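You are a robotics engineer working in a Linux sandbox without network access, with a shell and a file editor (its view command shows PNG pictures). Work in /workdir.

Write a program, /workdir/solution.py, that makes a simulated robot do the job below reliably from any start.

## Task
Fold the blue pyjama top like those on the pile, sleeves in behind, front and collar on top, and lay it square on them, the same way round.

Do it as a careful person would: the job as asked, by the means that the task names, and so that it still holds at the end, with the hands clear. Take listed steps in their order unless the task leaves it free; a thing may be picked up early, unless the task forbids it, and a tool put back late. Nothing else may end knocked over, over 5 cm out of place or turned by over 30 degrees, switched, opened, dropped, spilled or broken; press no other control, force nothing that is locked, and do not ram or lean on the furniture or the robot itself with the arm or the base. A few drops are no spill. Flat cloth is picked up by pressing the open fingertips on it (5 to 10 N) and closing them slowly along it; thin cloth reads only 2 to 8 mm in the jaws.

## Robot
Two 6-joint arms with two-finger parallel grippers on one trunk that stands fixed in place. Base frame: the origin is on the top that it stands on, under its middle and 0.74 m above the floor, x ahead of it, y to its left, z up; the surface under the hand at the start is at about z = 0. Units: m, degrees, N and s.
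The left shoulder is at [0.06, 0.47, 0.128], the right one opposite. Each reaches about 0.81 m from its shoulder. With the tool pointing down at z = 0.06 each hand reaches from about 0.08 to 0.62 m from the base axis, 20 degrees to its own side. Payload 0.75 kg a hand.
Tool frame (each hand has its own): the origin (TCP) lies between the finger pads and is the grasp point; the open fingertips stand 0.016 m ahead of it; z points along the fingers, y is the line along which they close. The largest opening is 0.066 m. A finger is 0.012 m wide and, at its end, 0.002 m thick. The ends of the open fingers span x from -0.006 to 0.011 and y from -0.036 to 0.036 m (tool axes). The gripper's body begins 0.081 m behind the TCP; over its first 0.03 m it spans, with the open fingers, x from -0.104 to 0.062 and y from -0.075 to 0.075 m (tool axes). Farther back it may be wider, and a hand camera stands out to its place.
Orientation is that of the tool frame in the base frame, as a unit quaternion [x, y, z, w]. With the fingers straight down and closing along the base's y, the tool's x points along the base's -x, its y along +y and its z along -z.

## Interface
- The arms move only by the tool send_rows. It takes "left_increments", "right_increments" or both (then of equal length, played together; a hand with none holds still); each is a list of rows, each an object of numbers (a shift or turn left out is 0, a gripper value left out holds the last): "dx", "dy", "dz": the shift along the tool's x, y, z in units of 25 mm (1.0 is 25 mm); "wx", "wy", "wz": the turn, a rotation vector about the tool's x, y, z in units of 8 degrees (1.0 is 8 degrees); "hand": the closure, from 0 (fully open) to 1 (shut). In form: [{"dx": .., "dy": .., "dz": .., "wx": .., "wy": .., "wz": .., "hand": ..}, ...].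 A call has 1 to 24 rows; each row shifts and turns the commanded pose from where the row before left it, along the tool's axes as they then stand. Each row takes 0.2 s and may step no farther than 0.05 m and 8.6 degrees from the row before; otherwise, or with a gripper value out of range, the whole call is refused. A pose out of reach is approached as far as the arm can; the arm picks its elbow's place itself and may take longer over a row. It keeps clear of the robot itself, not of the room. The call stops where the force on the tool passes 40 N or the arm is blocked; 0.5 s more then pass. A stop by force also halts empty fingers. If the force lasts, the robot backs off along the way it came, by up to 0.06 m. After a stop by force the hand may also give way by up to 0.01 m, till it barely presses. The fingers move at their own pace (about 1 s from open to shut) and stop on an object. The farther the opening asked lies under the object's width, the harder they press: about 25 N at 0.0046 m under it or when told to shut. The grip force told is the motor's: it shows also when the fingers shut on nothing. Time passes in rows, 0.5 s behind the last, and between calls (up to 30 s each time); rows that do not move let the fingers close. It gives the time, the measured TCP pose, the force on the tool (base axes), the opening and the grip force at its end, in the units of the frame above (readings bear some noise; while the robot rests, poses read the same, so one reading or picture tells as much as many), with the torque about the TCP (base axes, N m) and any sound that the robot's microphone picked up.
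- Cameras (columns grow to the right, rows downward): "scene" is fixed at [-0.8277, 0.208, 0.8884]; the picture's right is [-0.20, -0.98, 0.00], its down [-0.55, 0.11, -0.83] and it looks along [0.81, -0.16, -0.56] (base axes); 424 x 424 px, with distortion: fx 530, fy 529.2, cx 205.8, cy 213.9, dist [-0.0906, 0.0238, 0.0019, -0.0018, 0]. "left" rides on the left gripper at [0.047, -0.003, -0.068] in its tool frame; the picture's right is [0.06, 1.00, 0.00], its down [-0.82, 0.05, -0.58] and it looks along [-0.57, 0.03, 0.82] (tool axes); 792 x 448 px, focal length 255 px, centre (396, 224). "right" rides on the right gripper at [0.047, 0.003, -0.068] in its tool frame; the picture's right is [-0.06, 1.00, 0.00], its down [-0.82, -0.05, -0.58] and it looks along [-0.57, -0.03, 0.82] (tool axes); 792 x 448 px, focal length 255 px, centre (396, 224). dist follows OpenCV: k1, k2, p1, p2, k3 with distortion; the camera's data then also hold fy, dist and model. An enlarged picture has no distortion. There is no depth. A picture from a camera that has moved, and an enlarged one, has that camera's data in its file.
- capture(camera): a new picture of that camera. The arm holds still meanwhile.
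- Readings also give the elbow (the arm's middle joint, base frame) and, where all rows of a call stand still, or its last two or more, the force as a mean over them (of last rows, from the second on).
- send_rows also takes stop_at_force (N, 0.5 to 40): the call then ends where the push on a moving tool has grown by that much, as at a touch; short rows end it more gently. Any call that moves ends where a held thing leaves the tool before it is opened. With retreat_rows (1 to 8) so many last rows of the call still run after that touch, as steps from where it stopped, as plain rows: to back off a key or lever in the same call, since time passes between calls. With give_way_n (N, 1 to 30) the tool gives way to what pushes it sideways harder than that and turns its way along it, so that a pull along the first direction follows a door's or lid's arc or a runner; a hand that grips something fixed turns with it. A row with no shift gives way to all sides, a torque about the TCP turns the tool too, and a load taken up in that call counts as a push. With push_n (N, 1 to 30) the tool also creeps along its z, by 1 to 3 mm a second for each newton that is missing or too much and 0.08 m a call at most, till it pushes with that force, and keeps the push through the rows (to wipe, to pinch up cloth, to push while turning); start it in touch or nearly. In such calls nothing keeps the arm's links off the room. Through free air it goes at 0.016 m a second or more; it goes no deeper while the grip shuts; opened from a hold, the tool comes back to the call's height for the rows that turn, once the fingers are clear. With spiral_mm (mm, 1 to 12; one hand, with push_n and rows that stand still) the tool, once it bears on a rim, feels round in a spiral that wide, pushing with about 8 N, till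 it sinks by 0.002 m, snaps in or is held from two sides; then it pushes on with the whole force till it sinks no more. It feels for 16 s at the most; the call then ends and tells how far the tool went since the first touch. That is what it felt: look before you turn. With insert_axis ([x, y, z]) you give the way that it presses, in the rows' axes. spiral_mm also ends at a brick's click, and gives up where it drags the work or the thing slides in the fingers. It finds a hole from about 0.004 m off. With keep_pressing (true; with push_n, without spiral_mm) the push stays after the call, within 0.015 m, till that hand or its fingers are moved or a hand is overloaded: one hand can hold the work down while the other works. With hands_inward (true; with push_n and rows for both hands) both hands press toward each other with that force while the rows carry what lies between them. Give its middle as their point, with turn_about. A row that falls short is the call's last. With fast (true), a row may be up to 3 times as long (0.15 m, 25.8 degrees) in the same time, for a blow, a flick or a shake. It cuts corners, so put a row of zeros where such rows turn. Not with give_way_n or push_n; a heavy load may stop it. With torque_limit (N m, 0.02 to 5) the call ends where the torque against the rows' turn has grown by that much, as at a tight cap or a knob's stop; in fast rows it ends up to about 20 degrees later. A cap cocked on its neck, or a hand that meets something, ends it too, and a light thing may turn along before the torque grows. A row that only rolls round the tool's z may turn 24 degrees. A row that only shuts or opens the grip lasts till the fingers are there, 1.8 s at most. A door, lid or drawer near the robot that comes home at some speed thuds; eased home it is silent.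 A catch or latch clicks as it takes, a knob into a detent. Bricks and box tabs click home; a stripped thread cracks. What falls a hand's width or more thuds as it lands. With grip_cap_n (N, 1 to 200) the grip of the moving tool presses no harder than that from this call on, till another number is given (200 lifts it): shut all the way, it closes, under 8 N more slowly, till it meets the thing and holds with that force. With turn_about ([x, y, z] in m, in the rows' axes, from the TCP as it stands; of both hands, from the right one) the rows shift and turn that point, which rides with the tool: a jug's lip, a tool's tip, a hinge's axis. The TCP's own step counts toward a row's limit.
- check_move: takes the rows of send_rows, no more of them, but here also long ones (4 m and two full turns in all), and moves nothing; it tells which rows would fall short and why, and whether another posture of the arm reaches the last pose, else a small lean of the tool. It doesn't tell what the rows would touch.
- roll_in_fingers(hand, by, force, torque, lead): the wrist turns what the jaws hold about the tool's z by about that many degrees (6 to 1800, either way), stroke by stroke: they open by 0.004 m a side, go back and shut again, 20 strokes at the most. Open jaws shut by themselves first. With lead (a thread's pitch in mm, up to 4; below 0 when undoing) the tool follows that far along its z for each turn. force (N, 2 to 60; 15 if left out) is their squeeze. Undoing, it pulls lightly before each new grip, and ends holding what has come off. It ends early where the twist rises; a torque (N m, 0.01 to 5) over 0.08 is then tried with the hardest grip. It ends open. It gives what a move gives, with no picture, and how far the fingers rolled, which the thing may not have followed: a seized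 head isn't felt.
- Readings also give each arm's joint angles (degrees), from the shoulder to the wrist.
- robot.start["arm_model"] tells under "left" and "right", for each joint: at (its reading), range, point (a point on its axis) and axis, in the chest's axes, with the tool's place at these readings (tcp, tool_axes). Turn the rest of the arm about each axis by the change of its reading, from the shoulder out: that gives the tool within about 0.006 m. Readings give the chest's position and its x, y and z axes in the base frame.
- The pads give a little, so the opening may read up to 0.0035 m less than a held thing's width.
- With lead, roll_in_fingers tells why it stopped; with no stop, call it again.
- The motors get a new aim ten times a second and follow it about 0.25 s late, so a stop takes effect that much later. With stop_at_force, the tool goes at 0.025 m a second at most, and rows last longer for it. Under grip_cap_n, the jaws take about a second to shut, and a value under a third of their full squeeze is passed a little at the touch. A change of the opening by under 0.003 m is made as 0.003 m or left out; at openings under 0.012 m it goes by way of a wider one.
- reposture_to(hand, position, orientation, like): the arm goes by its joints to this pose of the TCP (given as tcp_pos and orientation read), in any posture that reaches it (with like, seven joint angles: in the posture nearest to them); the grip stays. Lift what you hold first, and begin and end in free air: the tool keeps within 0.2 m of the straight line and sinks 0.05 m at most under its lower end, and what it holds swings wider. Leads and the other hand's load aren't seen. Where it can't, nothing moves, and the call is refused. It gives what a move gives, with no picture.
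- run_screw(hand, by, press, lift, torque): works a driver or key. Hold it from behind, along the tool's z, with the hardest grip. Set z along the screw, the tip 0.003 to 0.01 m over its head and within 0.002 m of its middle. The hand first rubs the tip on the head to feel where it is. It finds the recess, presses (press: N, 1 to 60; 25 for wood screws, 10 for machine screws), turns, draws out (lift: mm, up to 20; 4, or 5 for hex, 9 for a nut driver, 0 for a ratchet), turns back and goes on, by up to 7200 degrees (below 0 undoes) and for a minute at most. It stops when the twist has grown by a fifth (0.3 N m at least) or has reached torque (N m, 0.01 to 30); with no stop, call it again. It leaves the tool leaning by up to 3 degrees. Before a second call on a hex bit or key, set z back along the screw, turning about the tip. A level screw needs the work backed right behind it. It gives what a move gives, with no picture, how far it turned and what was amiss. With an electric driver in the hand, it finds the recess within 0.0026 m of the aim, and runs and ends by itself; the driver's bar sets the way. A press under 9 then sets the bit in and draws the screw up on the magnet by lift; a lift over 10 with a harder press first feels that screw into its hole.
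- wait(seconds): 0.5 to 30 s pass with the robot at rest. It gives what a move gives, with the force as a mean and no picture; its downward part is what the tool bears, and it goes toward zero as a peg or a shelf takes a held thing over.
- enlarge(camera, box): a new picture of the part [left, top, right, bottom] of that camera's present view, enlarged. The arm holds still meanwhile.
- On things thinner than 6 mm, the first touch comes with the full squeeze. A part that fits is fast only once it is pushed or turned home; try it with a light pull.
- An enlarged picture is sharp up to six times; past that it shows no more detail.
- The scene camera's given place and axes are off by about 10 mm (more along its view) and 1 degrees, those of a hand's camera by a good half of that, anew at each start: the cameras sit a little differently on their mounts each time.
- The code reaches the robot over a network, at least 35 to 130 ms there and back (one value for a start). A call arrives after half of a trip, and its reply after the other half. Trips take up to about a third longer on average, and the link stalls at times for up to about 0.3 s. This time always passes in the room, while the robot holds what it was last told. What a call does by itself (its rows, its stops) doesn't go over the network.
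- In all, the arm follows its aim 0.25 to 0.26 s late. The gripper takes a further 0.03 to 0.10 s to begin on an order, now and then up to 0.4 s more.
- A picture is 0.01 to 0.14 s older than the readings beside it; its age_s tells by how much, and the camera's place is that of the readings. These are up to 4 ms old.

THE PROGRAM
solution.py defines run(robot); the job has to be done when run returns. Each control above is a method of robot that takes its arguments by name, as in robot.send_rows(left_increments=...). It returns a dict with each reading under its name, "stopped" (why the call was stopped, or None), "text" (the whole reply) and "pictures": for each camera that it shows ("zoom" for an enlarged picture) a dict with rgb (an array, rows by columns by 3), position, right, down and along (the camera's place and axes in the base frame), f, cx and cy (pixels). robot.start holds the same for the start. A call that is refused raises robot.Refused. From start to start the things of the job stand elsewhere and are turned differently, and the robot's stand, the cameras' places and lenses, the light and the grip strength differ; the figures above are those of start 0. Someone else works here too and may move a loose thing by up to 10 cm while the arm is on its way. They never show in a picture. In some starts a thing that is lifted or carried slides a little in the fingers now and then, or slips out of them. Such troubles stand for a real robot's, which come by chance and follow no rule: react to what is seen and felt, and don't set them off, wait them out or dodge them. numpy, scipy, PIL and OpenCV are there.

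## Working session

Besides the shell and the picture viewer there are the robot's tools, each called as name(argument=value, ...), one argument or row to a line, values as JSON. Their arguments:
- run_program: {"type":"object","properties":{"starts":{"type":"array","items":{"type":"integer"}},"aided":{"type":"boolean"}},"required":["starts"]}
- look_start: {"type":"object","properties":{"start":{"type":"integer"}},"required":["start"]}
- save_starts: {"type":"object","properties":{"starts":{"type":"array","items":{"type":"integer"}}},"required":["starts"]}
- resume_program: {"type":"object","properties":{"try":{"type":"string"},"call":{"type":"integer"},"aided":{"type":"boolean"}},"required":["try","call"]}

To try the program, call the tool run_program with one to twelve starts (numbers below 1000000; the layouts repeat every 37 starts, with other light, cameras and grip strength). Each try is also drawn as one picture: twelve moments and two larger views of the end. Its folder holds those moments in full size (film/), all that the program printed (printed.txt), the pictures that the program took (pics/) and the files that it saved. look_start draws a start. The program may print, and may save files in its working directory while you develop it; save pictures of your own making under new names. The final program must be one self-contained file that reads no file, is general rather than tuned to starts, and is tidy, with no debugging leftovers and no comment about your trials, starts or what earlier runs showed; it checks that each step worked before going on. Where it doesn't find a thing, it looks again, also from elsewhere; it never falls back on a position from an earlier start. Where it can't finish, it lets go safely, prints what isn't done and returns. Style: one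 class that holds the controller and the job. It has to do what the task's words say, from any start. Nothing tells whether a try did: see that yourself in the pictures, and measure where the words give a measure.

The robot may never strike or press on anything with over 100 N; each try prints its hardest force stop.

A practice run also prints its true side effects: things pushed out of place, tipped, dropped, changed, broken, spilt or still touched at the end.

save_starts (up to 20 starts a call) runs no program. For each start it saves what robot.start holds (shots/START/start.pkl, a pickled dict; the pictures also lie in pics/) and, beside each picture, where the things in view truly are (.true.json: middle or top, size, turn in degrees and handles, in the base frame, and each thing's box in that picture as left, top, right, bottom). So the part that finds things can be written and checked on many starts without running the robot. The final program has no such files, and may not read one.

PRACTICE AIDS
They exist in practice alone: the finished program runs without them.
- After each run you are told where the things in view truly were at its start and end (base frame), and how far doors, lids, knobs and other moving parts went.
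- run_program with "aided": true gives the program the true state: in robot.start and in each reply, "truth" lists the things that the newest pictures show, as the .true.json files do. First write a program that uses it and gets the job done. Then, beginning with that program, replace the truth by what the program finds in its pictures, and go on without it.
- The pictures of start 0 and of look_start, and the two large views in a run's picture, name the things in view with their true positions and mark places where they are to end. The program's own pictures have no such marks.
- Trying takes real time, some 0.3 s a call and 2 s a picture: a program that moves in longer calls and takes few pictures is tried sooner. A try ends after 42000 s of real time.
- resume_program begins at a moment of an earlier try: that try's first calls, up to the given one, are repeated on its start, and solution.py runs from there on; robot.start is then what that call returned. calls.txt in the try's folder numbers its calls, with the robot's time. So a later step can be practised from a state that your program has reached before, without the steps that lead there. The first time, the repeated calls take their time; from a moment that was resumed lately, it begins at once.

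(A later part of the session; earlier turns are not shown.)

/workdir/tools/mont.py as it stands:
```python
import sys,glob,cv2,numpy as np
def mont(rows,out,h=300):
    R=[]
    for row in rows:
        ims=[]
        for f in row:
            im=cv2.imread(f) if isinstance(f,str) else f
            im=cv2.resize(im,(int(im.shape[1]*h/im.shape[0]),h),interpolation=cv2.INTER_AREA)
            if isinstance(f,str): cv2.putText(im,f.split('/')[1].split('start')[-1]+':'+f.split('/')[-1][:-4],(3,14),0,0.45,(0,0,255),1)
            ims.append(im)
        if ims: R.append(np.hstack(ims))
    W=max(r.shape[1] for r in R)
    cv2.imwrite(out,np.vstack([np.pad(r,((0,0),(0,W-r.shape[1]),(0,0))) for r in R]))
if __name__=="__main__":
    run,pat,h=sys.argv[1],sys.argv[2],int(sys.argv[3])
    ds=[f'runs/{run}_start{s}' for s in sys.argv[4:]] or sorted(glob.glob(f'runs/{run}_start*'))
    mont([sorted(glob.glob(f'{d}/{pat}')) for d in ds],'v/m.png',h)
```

View /workdir/v/out.png

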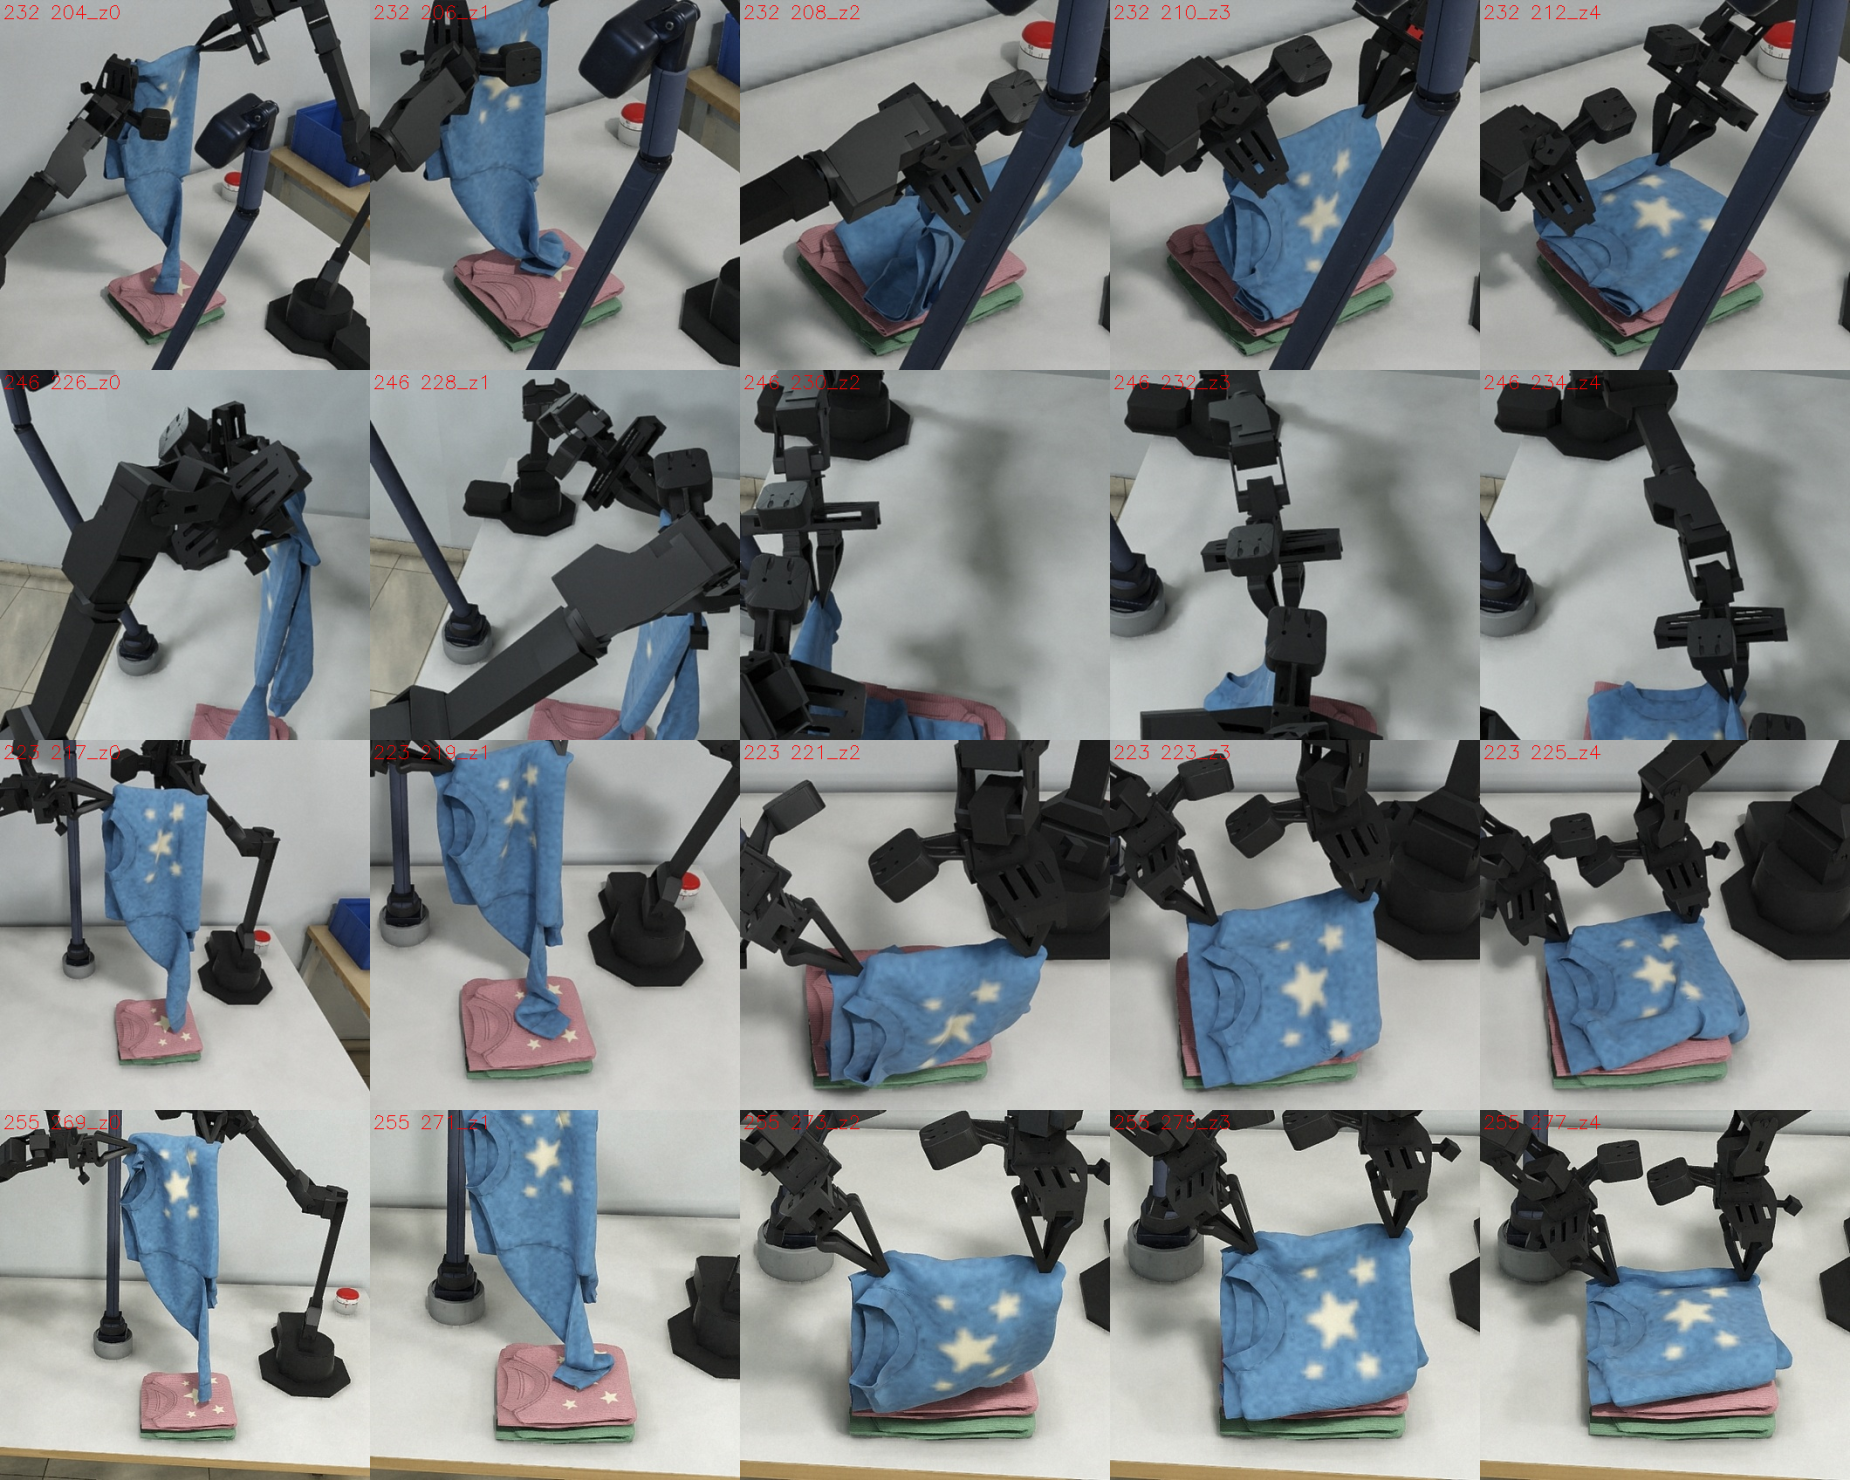

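```bash
cd /workdir && python3 tools/pk.py 027 'end*' 230 out 223 255 269 231 263 226 246 238; for s in 223 255 269 263; do echo "== $s"; grep -E "tips|sides" runs/027_start$s/log.txt | cut -c1-200 | head -4; done
```

```text
== 223
   sides [(-58, 109, 97), (-80, 101, 92), (-34, 109, 101), (-20, 133, 106)] pile [   0.261    0.213 -175.   ] seen [   0.258    0.219 -174.208]
      tips [(-13, -162, 37), (-13, -124, 35), (-16, -124, 59), (-17, -118, 60), (-16, -110, 58), (-16, -103, 55), (-16, -104, 56), (-20, -171, 63)] lean 50.0
   sides [(-50, 109, 99), (-80, 109, 100), (-48, 108, 97), (-18, 128, 98)] pile [   0.261    0.205 -175.   ] seen [   0.258    0.219 -174.208]
      tips [(-10, -165, 36), (-14, -133, 35), (-15, -131, 60), (-16, -124, 61), (-15, -115, 58), (-14, -106, 56), (-16, -104, 55), (-17, -171, 61)] lean 50.0
== 255
   sides [(40, 110, 107), (76, 107, 99), (-64, 107, 95), (-28, 115, 92)] pile [   0.229    0.188 -175.   ] seen [   0.223    0.191 -174.435]
      tips [(-21, -143, 37), (-18, -122, 35), (-22, -122, 58), (-21, -113, 58), (-21, -102, 58), (-23, -90, 59), (-22, -81, 57), (-21, -142, 58)] lean 50.0
   sides [(46, 110, 107), (76, 107, 99), (-64, 107, 95), (-20, 111, 93)] pile [   0.229    0.188 -175.   ] seen [   0.223    0.191 -174.435]
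      tips [(-12, -138, 36), (-10, -122, 36), (-15, -122, 58), (-14, -112, 58), (-13, -102, 58), (-15, -91, 58), (-13, -80, 57), (-11, -136, 59)] lean 45.0
== 269
   sides [(-54, 120, 115), (42, 102, 93), (-66, 99, 84), (16, 116, 103)] pile [ 0.275 -0.216 -9.   ] seen [ 0.271 -0.219 -9.57 ]
      tips [(12, -143, 38), (11, -122, 36), (10, -122, 61), (13, -115, 61), (13, -108, 57), (12, -100, 56), (12, -100, 56), (11, -150, 58)] lean 50.0
   sides [(-34, 118, 114), (48, 108, 100), (-74, 100, 84), (12, 109, 98)] pile [ 0.275 -0.21  -9.   ] seen [ 0.271 -0.219 -9.57 ]
      tips [(7, -143, 37), (8, -128, 37), (7, -127, 58), (9, -118, 59), (10, -111, 58), (10, -103, 58), (9, -97, 57), (9, -142, 60)] lean 50.0
== 263
   sides [(-50, 110, 102), (-68, 102, 91), (-22, 108, 104), (-56, 115, 94)] pile [   0.258    0.189 -177.   ] seen [   0.254    0.195 -175.972]
      tips [(-49, -146, 38), (-47, -126, 36), (-51, -124, 57), (-50, -116, 58), (-51, -106, 59), (-52, -96, 59), (-52, -86, 58), (-51, -144, 60)] lean 50.0
   sides [(-52, 110, 102), (-68, 102, 91), (-8, 108, 105), (-54, 102, 93)] pile [   0.258    0.189 -177.   ] seen [   0.254    0.195 -175.972]
      tips [(-48, -134, 37), (-47, -125, 36), (-48, -125, 60), (-48, -116, 60), (-49, -105, 58), (-51, -96, 56), (-50, -85, 57), (-50, -130, 61)] lean 50.0
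```

View /workdir/v/out.png

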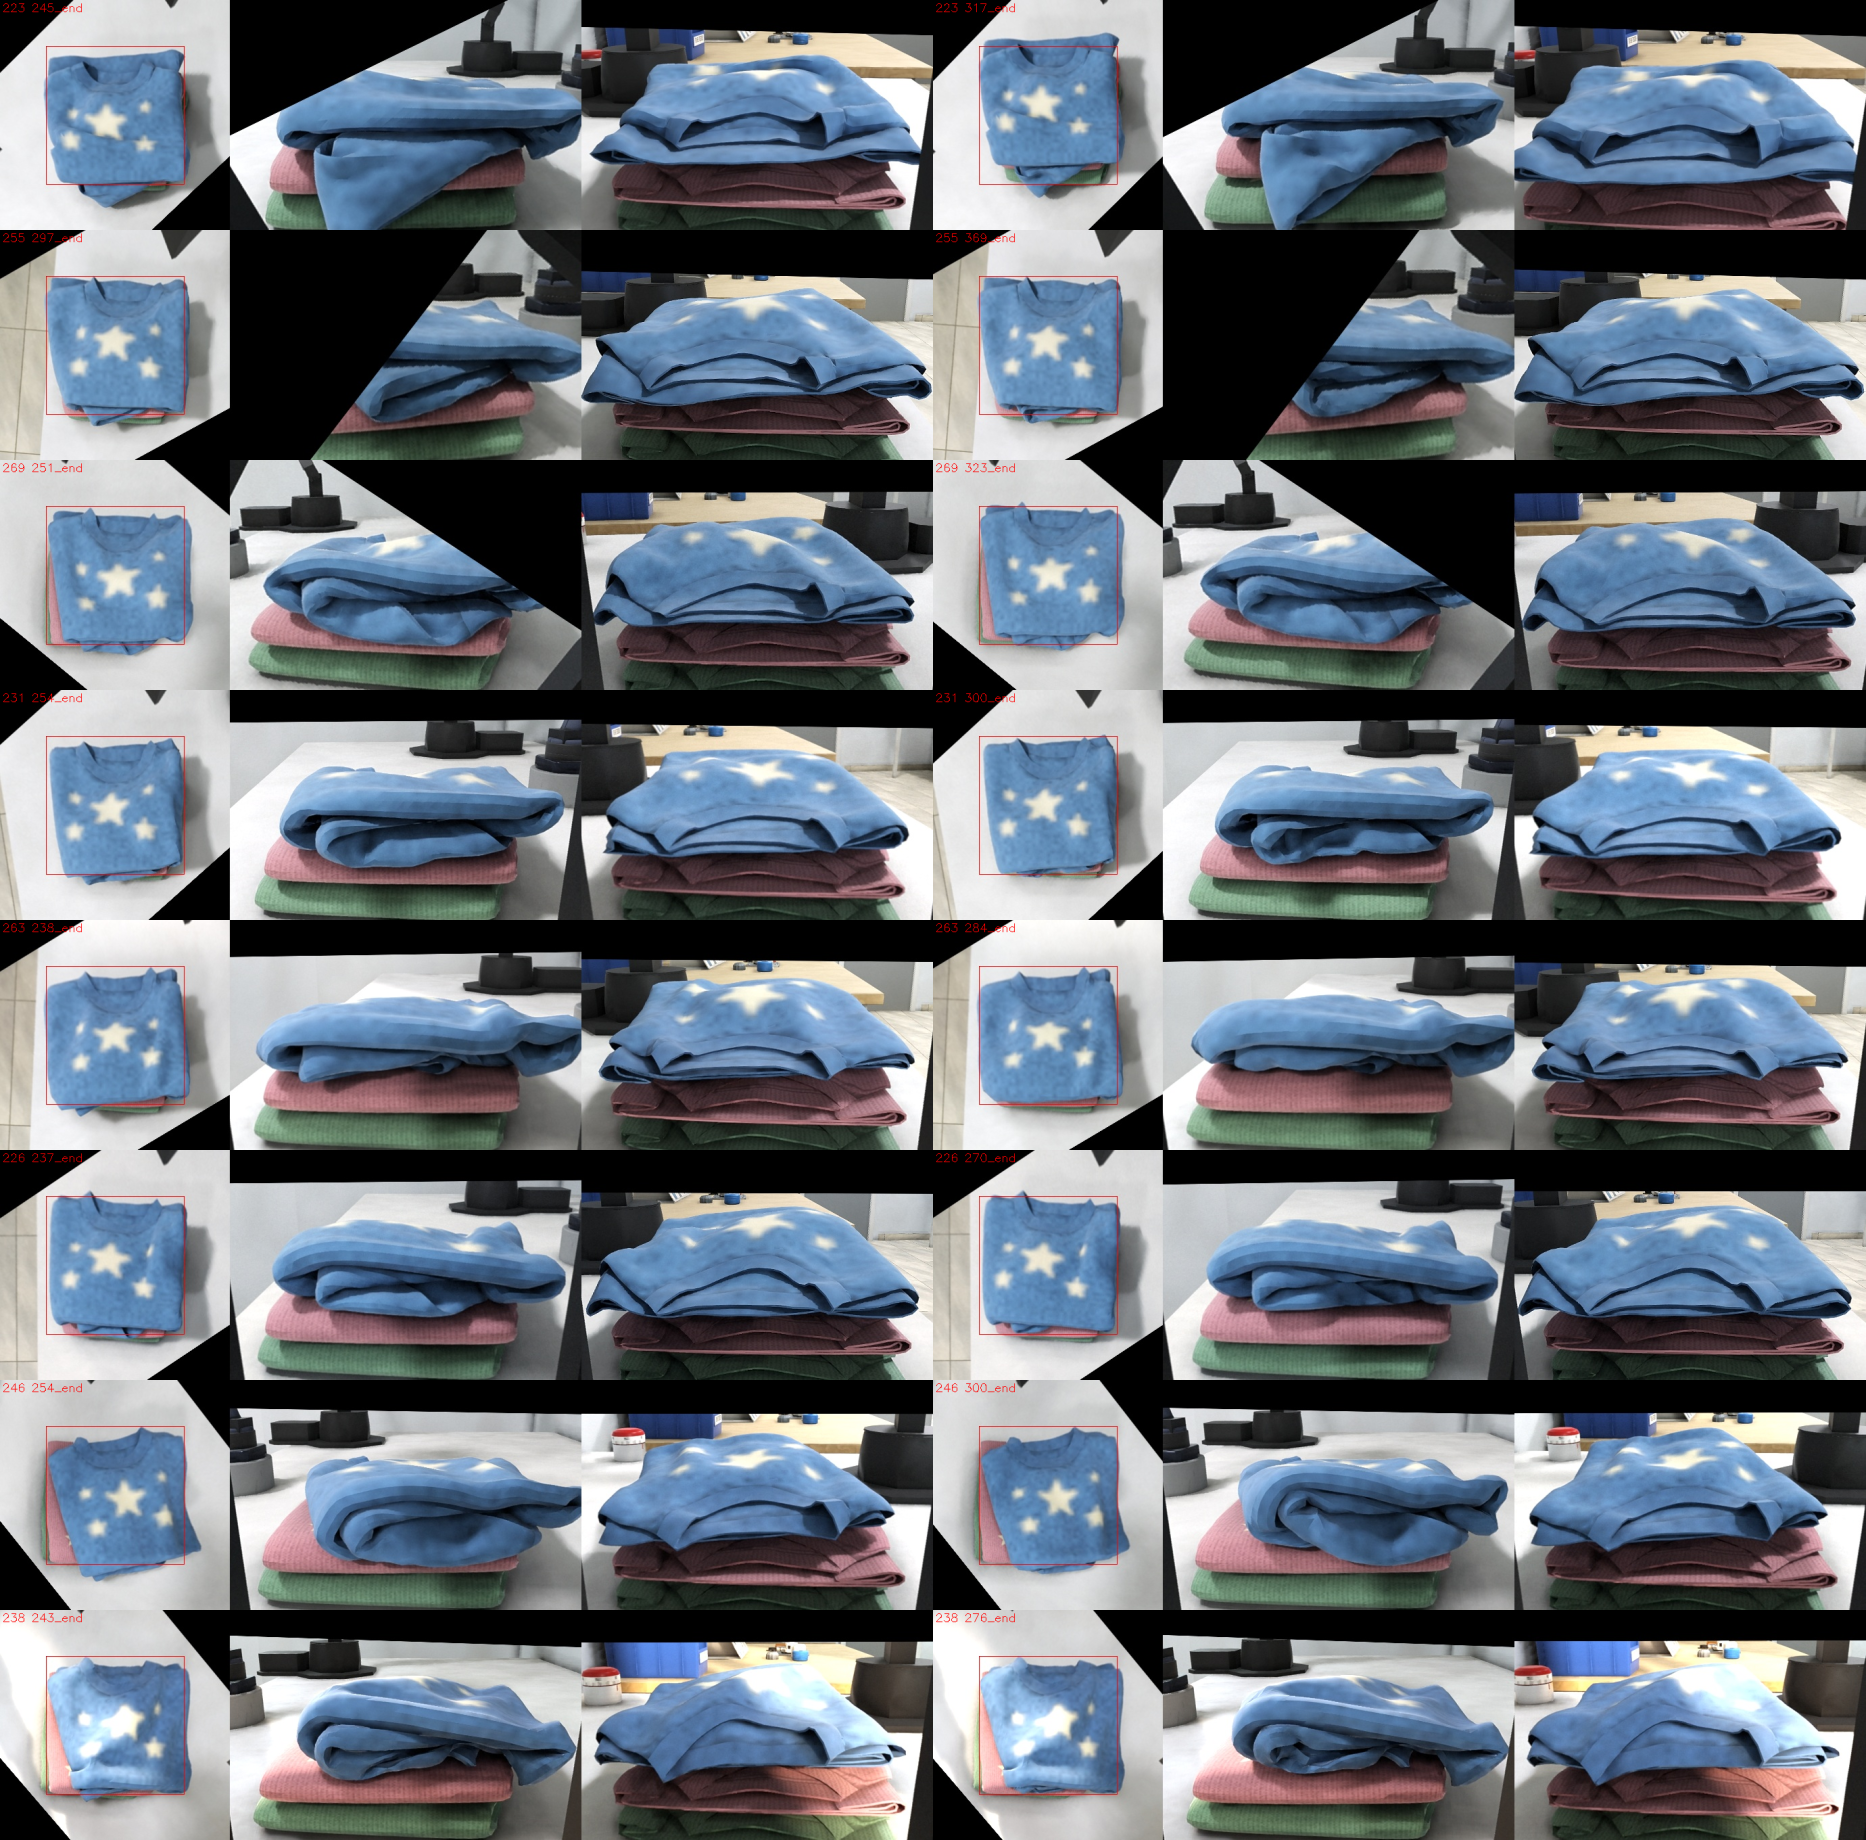

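```bash
cd /workdir && ls && cat build.sh && wc -l src/*.py && cat src/a_head.py
```

```text
__pycache__
build.sh
old
pics
runs
shots
solution.py
src
src_017
src_022
src_024
src_025
start0
tools
v
#!/bin/bash
# build.sh EXPERIMENT : development build
cd /workdir; cat src/a_head.py src/b_ctrl.py src/c[0-9]_*.py src/dev.py src/$1.py > solution.py; cp solution.py tools/sol.py; python3 -m py_compile solution.py && date
   416 src/a_head.py
   510 src/b_ctrl.py
   114 src/c1_push.py
   107 src/c2_spread.py
   116 src/c3_fold.py
   169 src/dev.py
    27 src/e10.py
     8 src/e11.py
    26 src/e12.py
    27 src/e13.py
    12 src/e14.py
    26 src/e15.py
    15 src/e16.py
    12 src/e17.py
    17 src/e18.py
    20 src/e19.py
    11 src/e20.py
    22 src/e4.py
    27 src/e5.py
    90 src/e6.py
   112 src/e7.py
    69 src/e8.py
    31 src/e9.py
  1984 total
"""Fold the blue pyjama top and lay it on the pile."""
import itertools

import cv2
import numpy as np
from scipy import ndimage
from scipy.optimize import least_squares
from scipy.spatial.transform import Rotation
from scipy.stats import theilslopes

SIDES = ("left", "right")
SIGN = {"left": 1, "right": -1}
OTHER = {"left": "right", "right": "left"}
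UP = np.array([0.0, 0.0, 1.0])

# The arm: shoulder, links, joint limits, and the fingers in the tool frame.
SHOULDER = {hand: np.array([0.06, 0.47 * SIGN[hand], 0.128]) for hand in SIDES}
UPPER_ARM, FOREARM, HAND = np.array([0.06, 0.0, 0.3]), 0.3, 0.2
JOINT_MIN = np.array([-165.0, -96.0, 28.0, -115.0, 12.0, -162.0])
JOINT_MAX = np.array([165.0, 64.0, 168.0, 115.0, 117.0, 162.0])
FLANGE_TO_TOOL = np.array([[0.0, 0.0, 1.0], [0.0, 1.0, 0.0], [-1.0, 0.0, 0.0]])
FINGER_TIPS = np.array([[0.0063, -0.0347, 0.02], [0.0063, 0.0347, 0.02]])
TIP = 0.016

# By how many degrees friction makes each joint trail its command.
FRICTION = np.array([0.2, 0.7, 0.58, 0.1, 0.3, 0.1])

# The hand as balls (x, y, z in the tool frame, radius), and what stands round it (radius, height).
HAND_BALLS = np.array(
    [[x, side * y, z, radius] for side in (1, -1) for x, y, z, radius in (
        (0.004, 0.039, -0.002, 0.008), (-0.003, 0.049, -0.046, 0.011), (-0.007, 0.07, -0.088, 0.012),
        (-0.098, 0.015, -0.113, 0.014), (0.0, 0.04, -0.105, 0.018))]
    + [[0.053, 0, -0.086, 0.009], [0, 0, -0.03, 0.01], [-0.055, 0, -0.12, 0.015], [0, 0, -0.159, 0.041],
       [0, 0, -0.203, 0.028]])
BALL_RADII = np.r_[HAND_BALLS[:, 3], np.full(6, 0.04)]
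ARM_BASE, POST_FOOT = (0.117, 0.096), (0.055, 0.072)
WORK_DEPTH = 0.56

# The pile: half its side and its height. Pushed this far off its middle, it slides along these curves (1/m).
HALF, HALF_SEEN, PILE_TOP = 0.1, 0.092, 0.05
PUSH_OFFSETS, PUSH_CURVES = np.array([-0.054, -0.04, 0.0, 0.04, 0.054]), np.array([-6.5, -3.5, 0.0, 3.5, 6.5])
PUSH_LEVEL = 0.01
PUSH_STYLES = [(hand, style) for style in ((30, 0), (30, 180), (18, 0), (18, 180)) for hand in SIDES]

# The print on a folded top: x across it, y toward the collar, z above the table.
STARS = np.array([[-0.0094, -0.0209, 0.0492], [0.0398, -0.0552, 0.0513], [-0.0565, -0.0582, 0.0493],
                  [-0.0616, -0.0008, 0.0421], [0.0437, 0.0009, 0.0421]])

# The blue top: half its span when it is held out by the cuffs, and how far its collar lies beyond the big star.
HALF_SPAN, COLLAR = 0.347, 0.12

# Where it is pinched (beyond the big star, off its middle line): beside the collar, and on the fold along its side.
NECK_PINCH, SIDE_PINCH, FOLD_MARGIN = (0.077, 0.088), (0.075, 0.1), 0.018

# What the jaws read with any cloth in them, and with all layers of the doubled top.
HELD, ALL_LAYERS = 0.0012, 0.0028
NECK_OPENINGS, NECK_FORCE, LINE_OPENINGS = (0.031, 0.034, 0.038), 4.0, (0.045, 0.052, 0.06)

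# The way on which the top is laid out from its cuffs: distance from its hem, and height.
SPREAD_WAY = [(-0.02, 0.36), (0.0, 0.31), (0.11, 0.18), (0.235, 0.09)]

# The way on which it is lifted by its side: the shares of its way and of its turn to the pile, its offset and its height.
RISE = [(0, 0, 0.1, 0.08), (0.05, 0, 0.1, 0.2), (0.25, 0.25, 0.08, 0.28), (0.45, 0.5, 0.05, 0.36), (0.62, 0.8, 0.02, 0.44)]

# The way on which it is laid on the pile in pleats: across the pile, toward its collar, above its top, and how much
# higher and farther across than the collar's end the folded end is held.
HANG = [(0.0, 0.1, 0.49, 0.0, 0.0), (0.015, 0.06, 0.535, 0.0, 0.0)]
PLEATS = [[(0.025, 0.06, 0.5, 0.0, 0.0), (0.08, 0.06, 0.41, 0.0, 0.0)],
          [(0.03, 0.045, 0.31, 0.006, 0.0), (-0.03, 0.03, 0.26, 0.012, -0.005), (-0.135, 0.012, 0.205, 0.012, -0.015)],
          [(-0.1, 0.01, 0.195, 0.012, -0.012), (-0.022, 0.008, 0.17, 0.008, -0.004)],
          [(0.045, 0.006, 0.11, 0.004, 0.003), (0.076, 0.006, 0.06, 0.0, 0.006), (0.083, 0.006, 0.042, 0.0, 0.006)]]
SIDE_LEAN, SWEEP = 35, 0.015

# How far cloth may peek out on each side of the folded top before it is tucked in; how deep, at what height and lean.
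PEEKS, TUCK_DEPTH, TUCK_LEVEL, TUCK_LEAN = np.array([0.016, 0.018, 0.016, 0.008]), 0.015, 0.057, 50

# The map of the table: its columns run along x and its rows along y.
CELL, MAP_CORNER, MAP_SHAPE = 0.002, np.array([-0.2, -0.7]), (700, 450)
MAP = np.stack(np.meshgrid(np.arange(MAP_SHAPE[1]), np.arange(MAP_SHAPE[0])), -1) * CELL + MAP_CORNER

# Spread of the joints' zero errors (degrees) and of the camera's seat (mm, degrees).
ERROR_SPREAD = np.array([1.5, 1.0, 1.2, 2.5, 2.5, 2.5, 4.0, 4.0, 4.0, 0.6, 0.6, 0.6])


class GiveUp(Exception):
    """A step cannot be done."""


def closure_for(opening):
    return 1 - opening / 0.066


def unit(v):
    v = np.asarray(v, float)
    return v / np.linalg.norm(v)


def angle_of(x, y):
    return np.degrees(np.arctan2(y, x))


def heading(v):
    return angle_of(v[..., 0], v[..., 1])


def direction(angle):
    return np.stack([np.cos(np.radians(angle)), np.sin(np.radians(angle))], -1)


def wrap(angle):
    return (angle + 180.0) % 360.0 - 180.0


def at(xy, z):
    """Points of the plane, given a third value."""
    return np.stack(np.broadcast_arrays(xy[..., 0], xy[..., 1], z), -1)


def rot(axis, angle):
    """Rotation by so many degrees about axis 0, 1 or 2."""
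    c, s = np.cos(np.radians(angle)), np.sin(np.radians(angle))
    i, j = (axis + 1) % 3, (axis + 2) % 3
    m = np.zeros(np.shape(angle) + (3, 3))
    m[..., axis, axis], m[..., i, i], m[..., i, j], m[..., j, i], m[..., j, j] = 1.0, c, -s, s, c
    return m


def tool(yaw, lean=0.0, roll=0.0):
    """Fingers down, leaning toward the heading yaw and closing across it, then rolled."""
    return rot(2, yaw) @ rot(1, 180.0 - lean) @ rot(2, -roll)


def touching(xy, axes, z=0.0):
    """The pose at which the fingertips stand on the level z at xy."""
    drop = -TIP * axes[..., 2, 2] + np.maximum(0.006 * axes[..., 2, 0], -0.011 * axes[..., 2, 0])
    return at(xy - TIP * axes[..., :2, 2], z + drop), axes


def forward(hand, q):
    """TCP position and tool axes for six joint angles."""
    s = -SIGN[hand]
    upper = rot(2, s * q[..., 0]) @ rot(1, q[..., 1])
    fore = upper @ rot(1, q[..., 2] - 90.0)
    flange = fore @ rot(0, s * q[..., 3]) @ rot(1, q[..., 4]) @ rot(0, s * q[..., 5])
    return SHOULDER[hand] + upper @ UPPER_ARM + FOREARM * fore[..., 0] + HAND * flange[..., 0], flange @ FLANGE_TO_TOOL


def inverse(hand, p, axes):
    """Elbow-up joint angles for TCP poses; not a number beyond the arm's length."""
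    s, upper = -SIGN[hand], np.linalg.norm(UPPER_ARM)
    wrist = p - HAND * axes[..., 2] - SHOULDER[hand]
    out, span = np.hypot(wrist[..., 0], wrist[..., 1]), np.linalg.norm(wrist, axis=-1)
    span = np.where((span > 0.06) & (span < upper + FOREARM), span, np.nan)
    rise = np.arctan2(wrist[..., 2], out) + np.arccos((upper ** 2 + span ** 2 - FOREARM ** 2) / (2 * upper * span))
    shoulder = 90.0 - np.degrees(rise + np.arctan2(UPPER_ARM[0], UPPER_ARM[2]))
    dip = -angle_of(out - upper * np.cos(rise), wrist[..., 2] - upper * np.sin(rise))
    m = np.swapaxes(rot(2, heading(wrist)) @ rot(1, dip), -1, -2) @ axes @ FLANGE_TO_TOOL.T
    return np.stack([s * heading(wrist), shoulder, dip - shoulder + 90.0, s * angle_of(-m[..., 2, 0], m[..., 1, 0]),
                     np.degrees(np.arccos(np.clip(m[..., 0, 0], -1, 1))), s * angle_of(m[..., 0, 2], m[..., 0, 1])], -1)


def arm_balls(hand, p, axes):
    """Centres of the balls that cover hand and forearm, and the upper arm's direction."""
    q = inverse(hand, p, axes)
    upper = rot(2, -SIGN[hand] * q[..., 0]) @ rot(1, q[..., 1])
    wrist, elbow = (p - HAND * axes[..., 2])[..., None, :], (SHOULDER[hand] + upper @ UPPER_ARM)[..., None, :]
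    centres = [p[..., None, :] + HAND_BALLS[:, :3] @ np.swapaxes(axes, -1, -2),
               wrist + np.linspace(0, 1, 7)[1:, None] * (elbow - wrist)]
    return np.concatenate(centres, -2), upper[..., 2]


def clearance(hand, p, axes):
    """Room between the arm and its own base, its upper arm and the post."""
    centres, upper = arm_balls(hand, p, axes)

    def from_drum(xy, radius, height):
        return np.maximum(np.linalg.norm(centres[..., :2] - xy, axis=-1) - radius, centres[..., 2] - height)

    offset = centres - SHOULDER[hand]
    along = np.clip((offset * upper[..., None, :]).sum(-1), 0.0, 0.3)[..., None] * upper[..., None, :]
    own = np.minimum(from_drum(SHOULDER[hand][:2], *ARM_BASE), np.linalg.norm(offset - along, axis=-1) - 0.057)
    own[..., len(HAND_BALLS):] = np.inf
    pole = np.hypot(centres[..., 0] - 0.033 + 0.34 * centres[..., 2], centres[..., 1]) - 0.023
    return (np.minimum(np.minimum(own, pole), from_drum(0.0, *POST_FOOT)) - BALL_RADII).min(-1)


def separation(left, right):
    """Room between the two arms in these poses."""
    a, b = arm_balls("left", *left)[0], arm_balls("right", *right)[0]
    gaps = np.linalg.norm(a[..., :, None, :] - b[..., None, :, :], axis=-1) - BALL_RADII[:, None] - BALL_RADII
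    return gaps.min((-1, -2))


def reaches(hand, p, axes, room=0.012):
    """Whether the arm takes these poses with its joints off their limits and with room to spare."""
    q = inverse(hand, p, axes)
    front = (arm_balls(hand, p, axes)[0][..., 0] + BALL_RADII).max(-1)
    return ((q > JOINT_MIN) & (q < JOINT_MAX)).all(-1) & (clearance(hand, p, axes) > room) & (front < WORK_DEPTH)


def pushed(pile, side, curve, length):
    """A pile's pose (x, y, yaw) after a push along an arc, and the pose of the fingertips behind it."""
    turn = np.degrees(curve * length)
    start = pile[..., 2] + 90.0 * side
    centre = pile[..., :2] + (length * np.sinc(turn / 360))[..., None] * direction(start + turn / 2)
    aside = np.interp(curve, PUSH_CURVES, PUSH_OFFSETS)[..., None]
    tips = centre - HALF * direction(start + turn) + aside * direction(start + turn - 90)
    return at(centre, pile[..., 2] + turn), at(tips, start + turn)


def pushing_pose(tips, style, z=PUSH_LEVEL):
    return touching(tips[..., :2], tool(tips[..., 2], *style), z)


def pose_miss(pile, goal):
    """How far piles are from a pose, with 4 degrees counted as a centimetre."""
    return np.hypot(np.linalg.norm(pile[..., :2] - goal[:2], axis=-1), wrap(pile[..., 2] - goal[2]) / 400)


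def project(view, points):
    """Pixels and depths of points of the base frame."""
    v = (np.asarray(points) - view["origin"]) @ view["axes"]
    return view["centre"] + view["f"] * v[..., :2] / np.maximum(v[..., 2:], 1e-3), v[..., 2]


def on_plane(view, pixels, z=0.0):
    """Where the rays of pixels meet the level z."""
    xy = (np.asarray(pixels, float) - view["centre"]) / view["f"]
    rays = np.concatenate([xy, np.ones_like(xy[..., :1])], -1) @ view["axes"].T
    return view["origin"] + rays * (z - view["origin"][2]) / np.minimum(rays[..., 2:], -1e-3)


def fit_rigid(model, seen):
    """Turn (degrees) and shift that lay model points on seen points, in the plane."""
    a, b = model - model.mean(0), seen - seen.mean(0)
    angle = angle_of((a * b).sum(), (a[:, 0] * b[:, 1] - a[:, 1] * b[:, 0]).sum())
    return angle, seen.mean(0) - rot(2, angle)[:2, :2] @ model.mean(0)


def largest_blob(mask):
    labels, count = ndimage.label(mask, np.ones((3, 3)))
    return labels == 1 + np.argmax(np.bincount(labels.ravel())[1:]) if count else mask


def disc(radius):
    return cv2.getStructuringElement(cv2.MORPH_ELLIPSE, (2 * radius + 1, 2 * radius + 1))


def opened(mask, radius):
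    return cv2.morphologyEx(mask.astype(np.uint8), cv2.MORPH_OPEN, disc(radius)) > 0


def closed(mask, radius):
    return cv2.morphologyEx(mask.astype(np.uint8), cv2.MORPH_CLOSE, disc(radius)) > 0


def grown(mask, radius):
    return cv2.dilate(mask.astype(np.uint8), disc(radius)) > 0


def colours(view):
    """The picture's channels, smoothed and scaled so that the table is white."""
    rgb = cv2.GaussianBlur(view["rgb"].astype(np.float32), (0, 0), 0.9) / view["white"]
    return rgb[..., 0], rgb[..., 1], rgb[..., 2]


def solid(mask):
    """A mask of cloth on the map with its specks dropped and its print filled in."""
    return ndimage.binary_fill_holes(closed(opened(mask, 1), 9))


def pink_mask(channels):
    """The pink cloth, told by its want of green, which is the same in warm and in cold light."""
    r, g, b = (np.log(channel + 0.02) for channel in channels)
    want = (r + b) / 2 - g
    return opened((want > 0.085) & (want < 0.38) & (r > b - 0.03) & (channels[0] > 0.12), 1)


def blue_mask(rgb):
    """The blue cloth in a picture whose colours are scaled so that the table is white."""
    r, g, b = np.moveaxis(cv2.GaussianBlur(rgb, (0, 0), 0.7), -1, 0)
    return (b - r > 0.055 + 0.14 * b) & (g - r > 0.33 * (b - r)) & (b > g)


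def green_mask(rgb):
    r, g, b = np.moveaxis(cv2.GaussianBlur(rgb, (0, 0), 0.7), -1, 0)
    return opened((g > 1.15 * r + 0.01) & (g > 1.08 * b + 0.01), 1)


def print_blobs(view, cloth):
    """Middles and areas of the light patches that the cloth's mask encloses."""
    red = colours(view)[0] + colours(view)[1]
    labels, count = ndimage.label(ndimage.binary_fill_holes(cloth) & ~cloth)
    blobs = []
    for index in range(1, count + 1):
        hole = labels == index
        if hole.sum() < 6:
            continue
        near = grown(hole, 2)
        ground, light = np.median(red[grown(hole, 4) & ~near]), np.percentile(red[hole], 90)
        if light > 1.15 * ground and np.percentile(red[near], 3) > 0.6 * ground:
            weight = np.clip(((red - ground) / (light - ground) - 0.2) / 0.6, 0, 1) * near
            blobs.append((*ndimage.center_of_mass(weight)[::-1], weight.sum()))
    return np.array(sorted(blobs, key=lambda blob: -blob[2])[:8]).reshape(-1, 3)


def match_stars(view, cloth, z):
    """Which stars of the print show at which pixels, or None."""
    blobs = print_blobs(view, cloth)
    if len(blobs) < 4:
        return None
    seen, model, best = on_plane(view, blobs[:, :2], z)[:, :2], STARS[:, :2], None
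    for big, other, star in itertools.product(range(2), range(len(seen)), range(1, 5)):
        if other == big:
            continue
        got = complex(*(seen[other] - seen[big])) / complex(*(model[star] - model[0]))
        if not 0.7 < abs(got) < 1.4:
            continue
        laid = (model - model[0]) @ np.array([[got.real, got.imag], [-got.imag, got.real]]) + seen[big]
        gaps = np.linalg.norm(laid[:, None] - seen[None], axis=2)
        cost = np.minimum(gaps.min(1), 0.018).sum() + 0.02 * big
        stars = np.flatnonzero(gaps.min(1) < 0.018)
        if len(stars) >= 4 and (best is None or cost < best[0]):
            best = (cost, stars, blobs[gaps.argmin(1)[stars], :2])
    return best and best[1:]


def finger_tips(brightest):
    """Pixels of the open fingers' upper corners, from each pixel's greatest brightness so far."""
    labels, _ = ndimage.label(opened(brightest[:300] < 0.55, 1))
    tips = []
    for side, column in ((1, 190), (-1, 600)):
        rows, cols = np.nonzero(labels == np.bincount(labels[200:260, column], minlength=2)[1:].argmax() + 1)
        if not len(rows):
            return None
        corner = np.argmax(side * cols - 1.5 * rows)
        tips.append([cols[corner], rows[corner]])
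    tips = np.array(tips, float)
    return tips if (np.abs(tips - [[303, 175], [489, 175]]) < 45).all() else None


def to_cell(xy):
    """Column and row in the map of the table."""
    return (np.asarray(xy)[..., :2] - MAP_CORNER) / CELL


def on_map(image, xy):
    """The values of a map at spots of the table."""
    column, row = np.moveaxis(np.rint(to_cell(xy)).astype(int), -1, 0)
    return image[row.clip(0, MAP_SHAPE[0] - 1), column.clip(0, MAP_SHAPE[1] - 1)]


def far_edge(mosaic):
    """The x at which the table ends, or as far as the hands may go."""
    logs = np.log(cv2.GaussianBlur(mosaic, (0, 0), 1.0) + 0.02)
    logs[ndimage.minimum_filter(mosaic.min(2), 5) < 0.25] = np.nan
    features = np.dstack([logs[..., 0] - logs[..., 2], 0.4 * logs[..., 1]])[np.abs(MAP[:, 0, 1]) < 0.4]
    step = np.linalg.norm(features[:, 6:] - features[:, :-6], axis=2)
    share = ndimage.maximum_filter1d(step > 0.045, 9, axis=1).sum(0) / np.isfinite(step).sum(0).clip(150)
    edges = MAP[0, 3:-3, 0][(share > 0.7) & (MAP[0, 3:-3, 0] > 0.3)]
    return min(edges[0] + 0.008, WORK_DEPTH) if len(edges) else WORK_DEPTH


def fit_square(inside, shown, expected):
    """The pose (x, y, yaw) of a square of the pile's size that best covers a mask of the map."""
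    evidence = np.where(shown, np.where(inside, 1, -1), 0).astype(np.float32)
    near = np.linalg.norm(MAP - expected[:2], axis=2) < 0.16
    offsets = np.stack(np.meshgrid(*[np.arange(-80, 81)] * 2), -1) * CELL
    offers = []
    for yaw in expected[2] + np.arange(-44, 45, 2):
        beyond = np.abs(offsets @ rot(2, yaw)[:2, :2]).max(-1) - HALF_SEEN
        score = near * cv2.filter2D(evidence, -1, np.clip(0.5 - beyond / 0.03, 0, 1).astype(np.float32))
        offers.append((score.max() * (CELL / HALF_SEEN / 2) ** 2, *MAP[np.unravel_index(score.argmax(), MAP_SHAPE)], yaw))
    return np.array(max(offers)[1:]) if max(offers)[0] > 0.45 else None


def farthest_spots(mask):
    """Two spots just inside the ends of a mask's longest chord, the left one first."""
    cells = MAP[mask]
    rim = cv2.convexHull(cells.astype(np.float32))[:, 0]
    spans = np.linalg.norm(rim[:, None] - rim, axis=2)
    ends = rim[list(np.unravel_index(spans.argmax(), spans.shape))]
    return [cells[np.linalg.norm(cells - end, axis=1) < 0.026].mean(0) for end in ends[np.argsort(-ends[:, 1])]]


def extent(cells, axis, where):
    """From where to where along an axis cells lie, on the line at which the other coordinate has a value."""
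    on_line = cells[np.abs(cells[:, 1 - axis] - where) < 0.003, axis]
    return (on_line.min(), on_line.max()) if len(on_line) else (0.0, 0.0)


def measure_top(cloth, mosaic, toward):
    """The measures of the top if it lies flat and doubled over, its print up and its collar about toward; else None.

    Its origin is the middle of the fold; from there its axes run to the hem and across.
    """
    star = largest_blob(opened(cloth & ~blue_mask(mosaic) & (mosaic[..., 0] > 0.45), 1))
    if star.sum() * CELL ** 2 < 0.0004:
        return None
    star, across = MAP[star].mean(0), np.linspace(-0.11, 0.11, 23)
    axes = rot(2, heading(toward))[:2, :2]
    edges = np.array([extent((MAP[cloth] - star) @ axes, 0, v) for v in across])
    slopes, offsets = np.transpose([theilslopes(edge, across)[:2] for edge in edges.T])
    waves = np.percentile(np.abs(edges - offsets - across[:, None] * slopes), 80, axis=0)
    axes = axes @ rot(2, -np.degrees(np.arctan(slopes[0])))[:2, :2]
    top = dict(origin=star + offsets[0] * axes[:, 0], axes=axes, length=offsets[1] - offsets[0], star=-offsets[0])
    flat = waves.max() < 0.012 and abs(slopes[1] - slopes[0]) < 0.2
    return top if flat and 0.18 < top["length"] < 0.27 and 0.04 < top["star"] < 0.11 else None


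def side_profile(cells, side):
    """One side of the top on the pile: where along it it reaches out farthest, how far, and where its edge lies."""
    cells = cells @ rot(2, 90 * side)[:2, :2]
    places = np.linspace(-0.1, 0.1, 51)
    reach = np.array([extent(cells, 0, place)[1] for place in places])
    return np.median(places[reach > reach.max() - 0.003]), reach.max(), np.percentile(reach[np.abs(places) < 0.075], 30)
```

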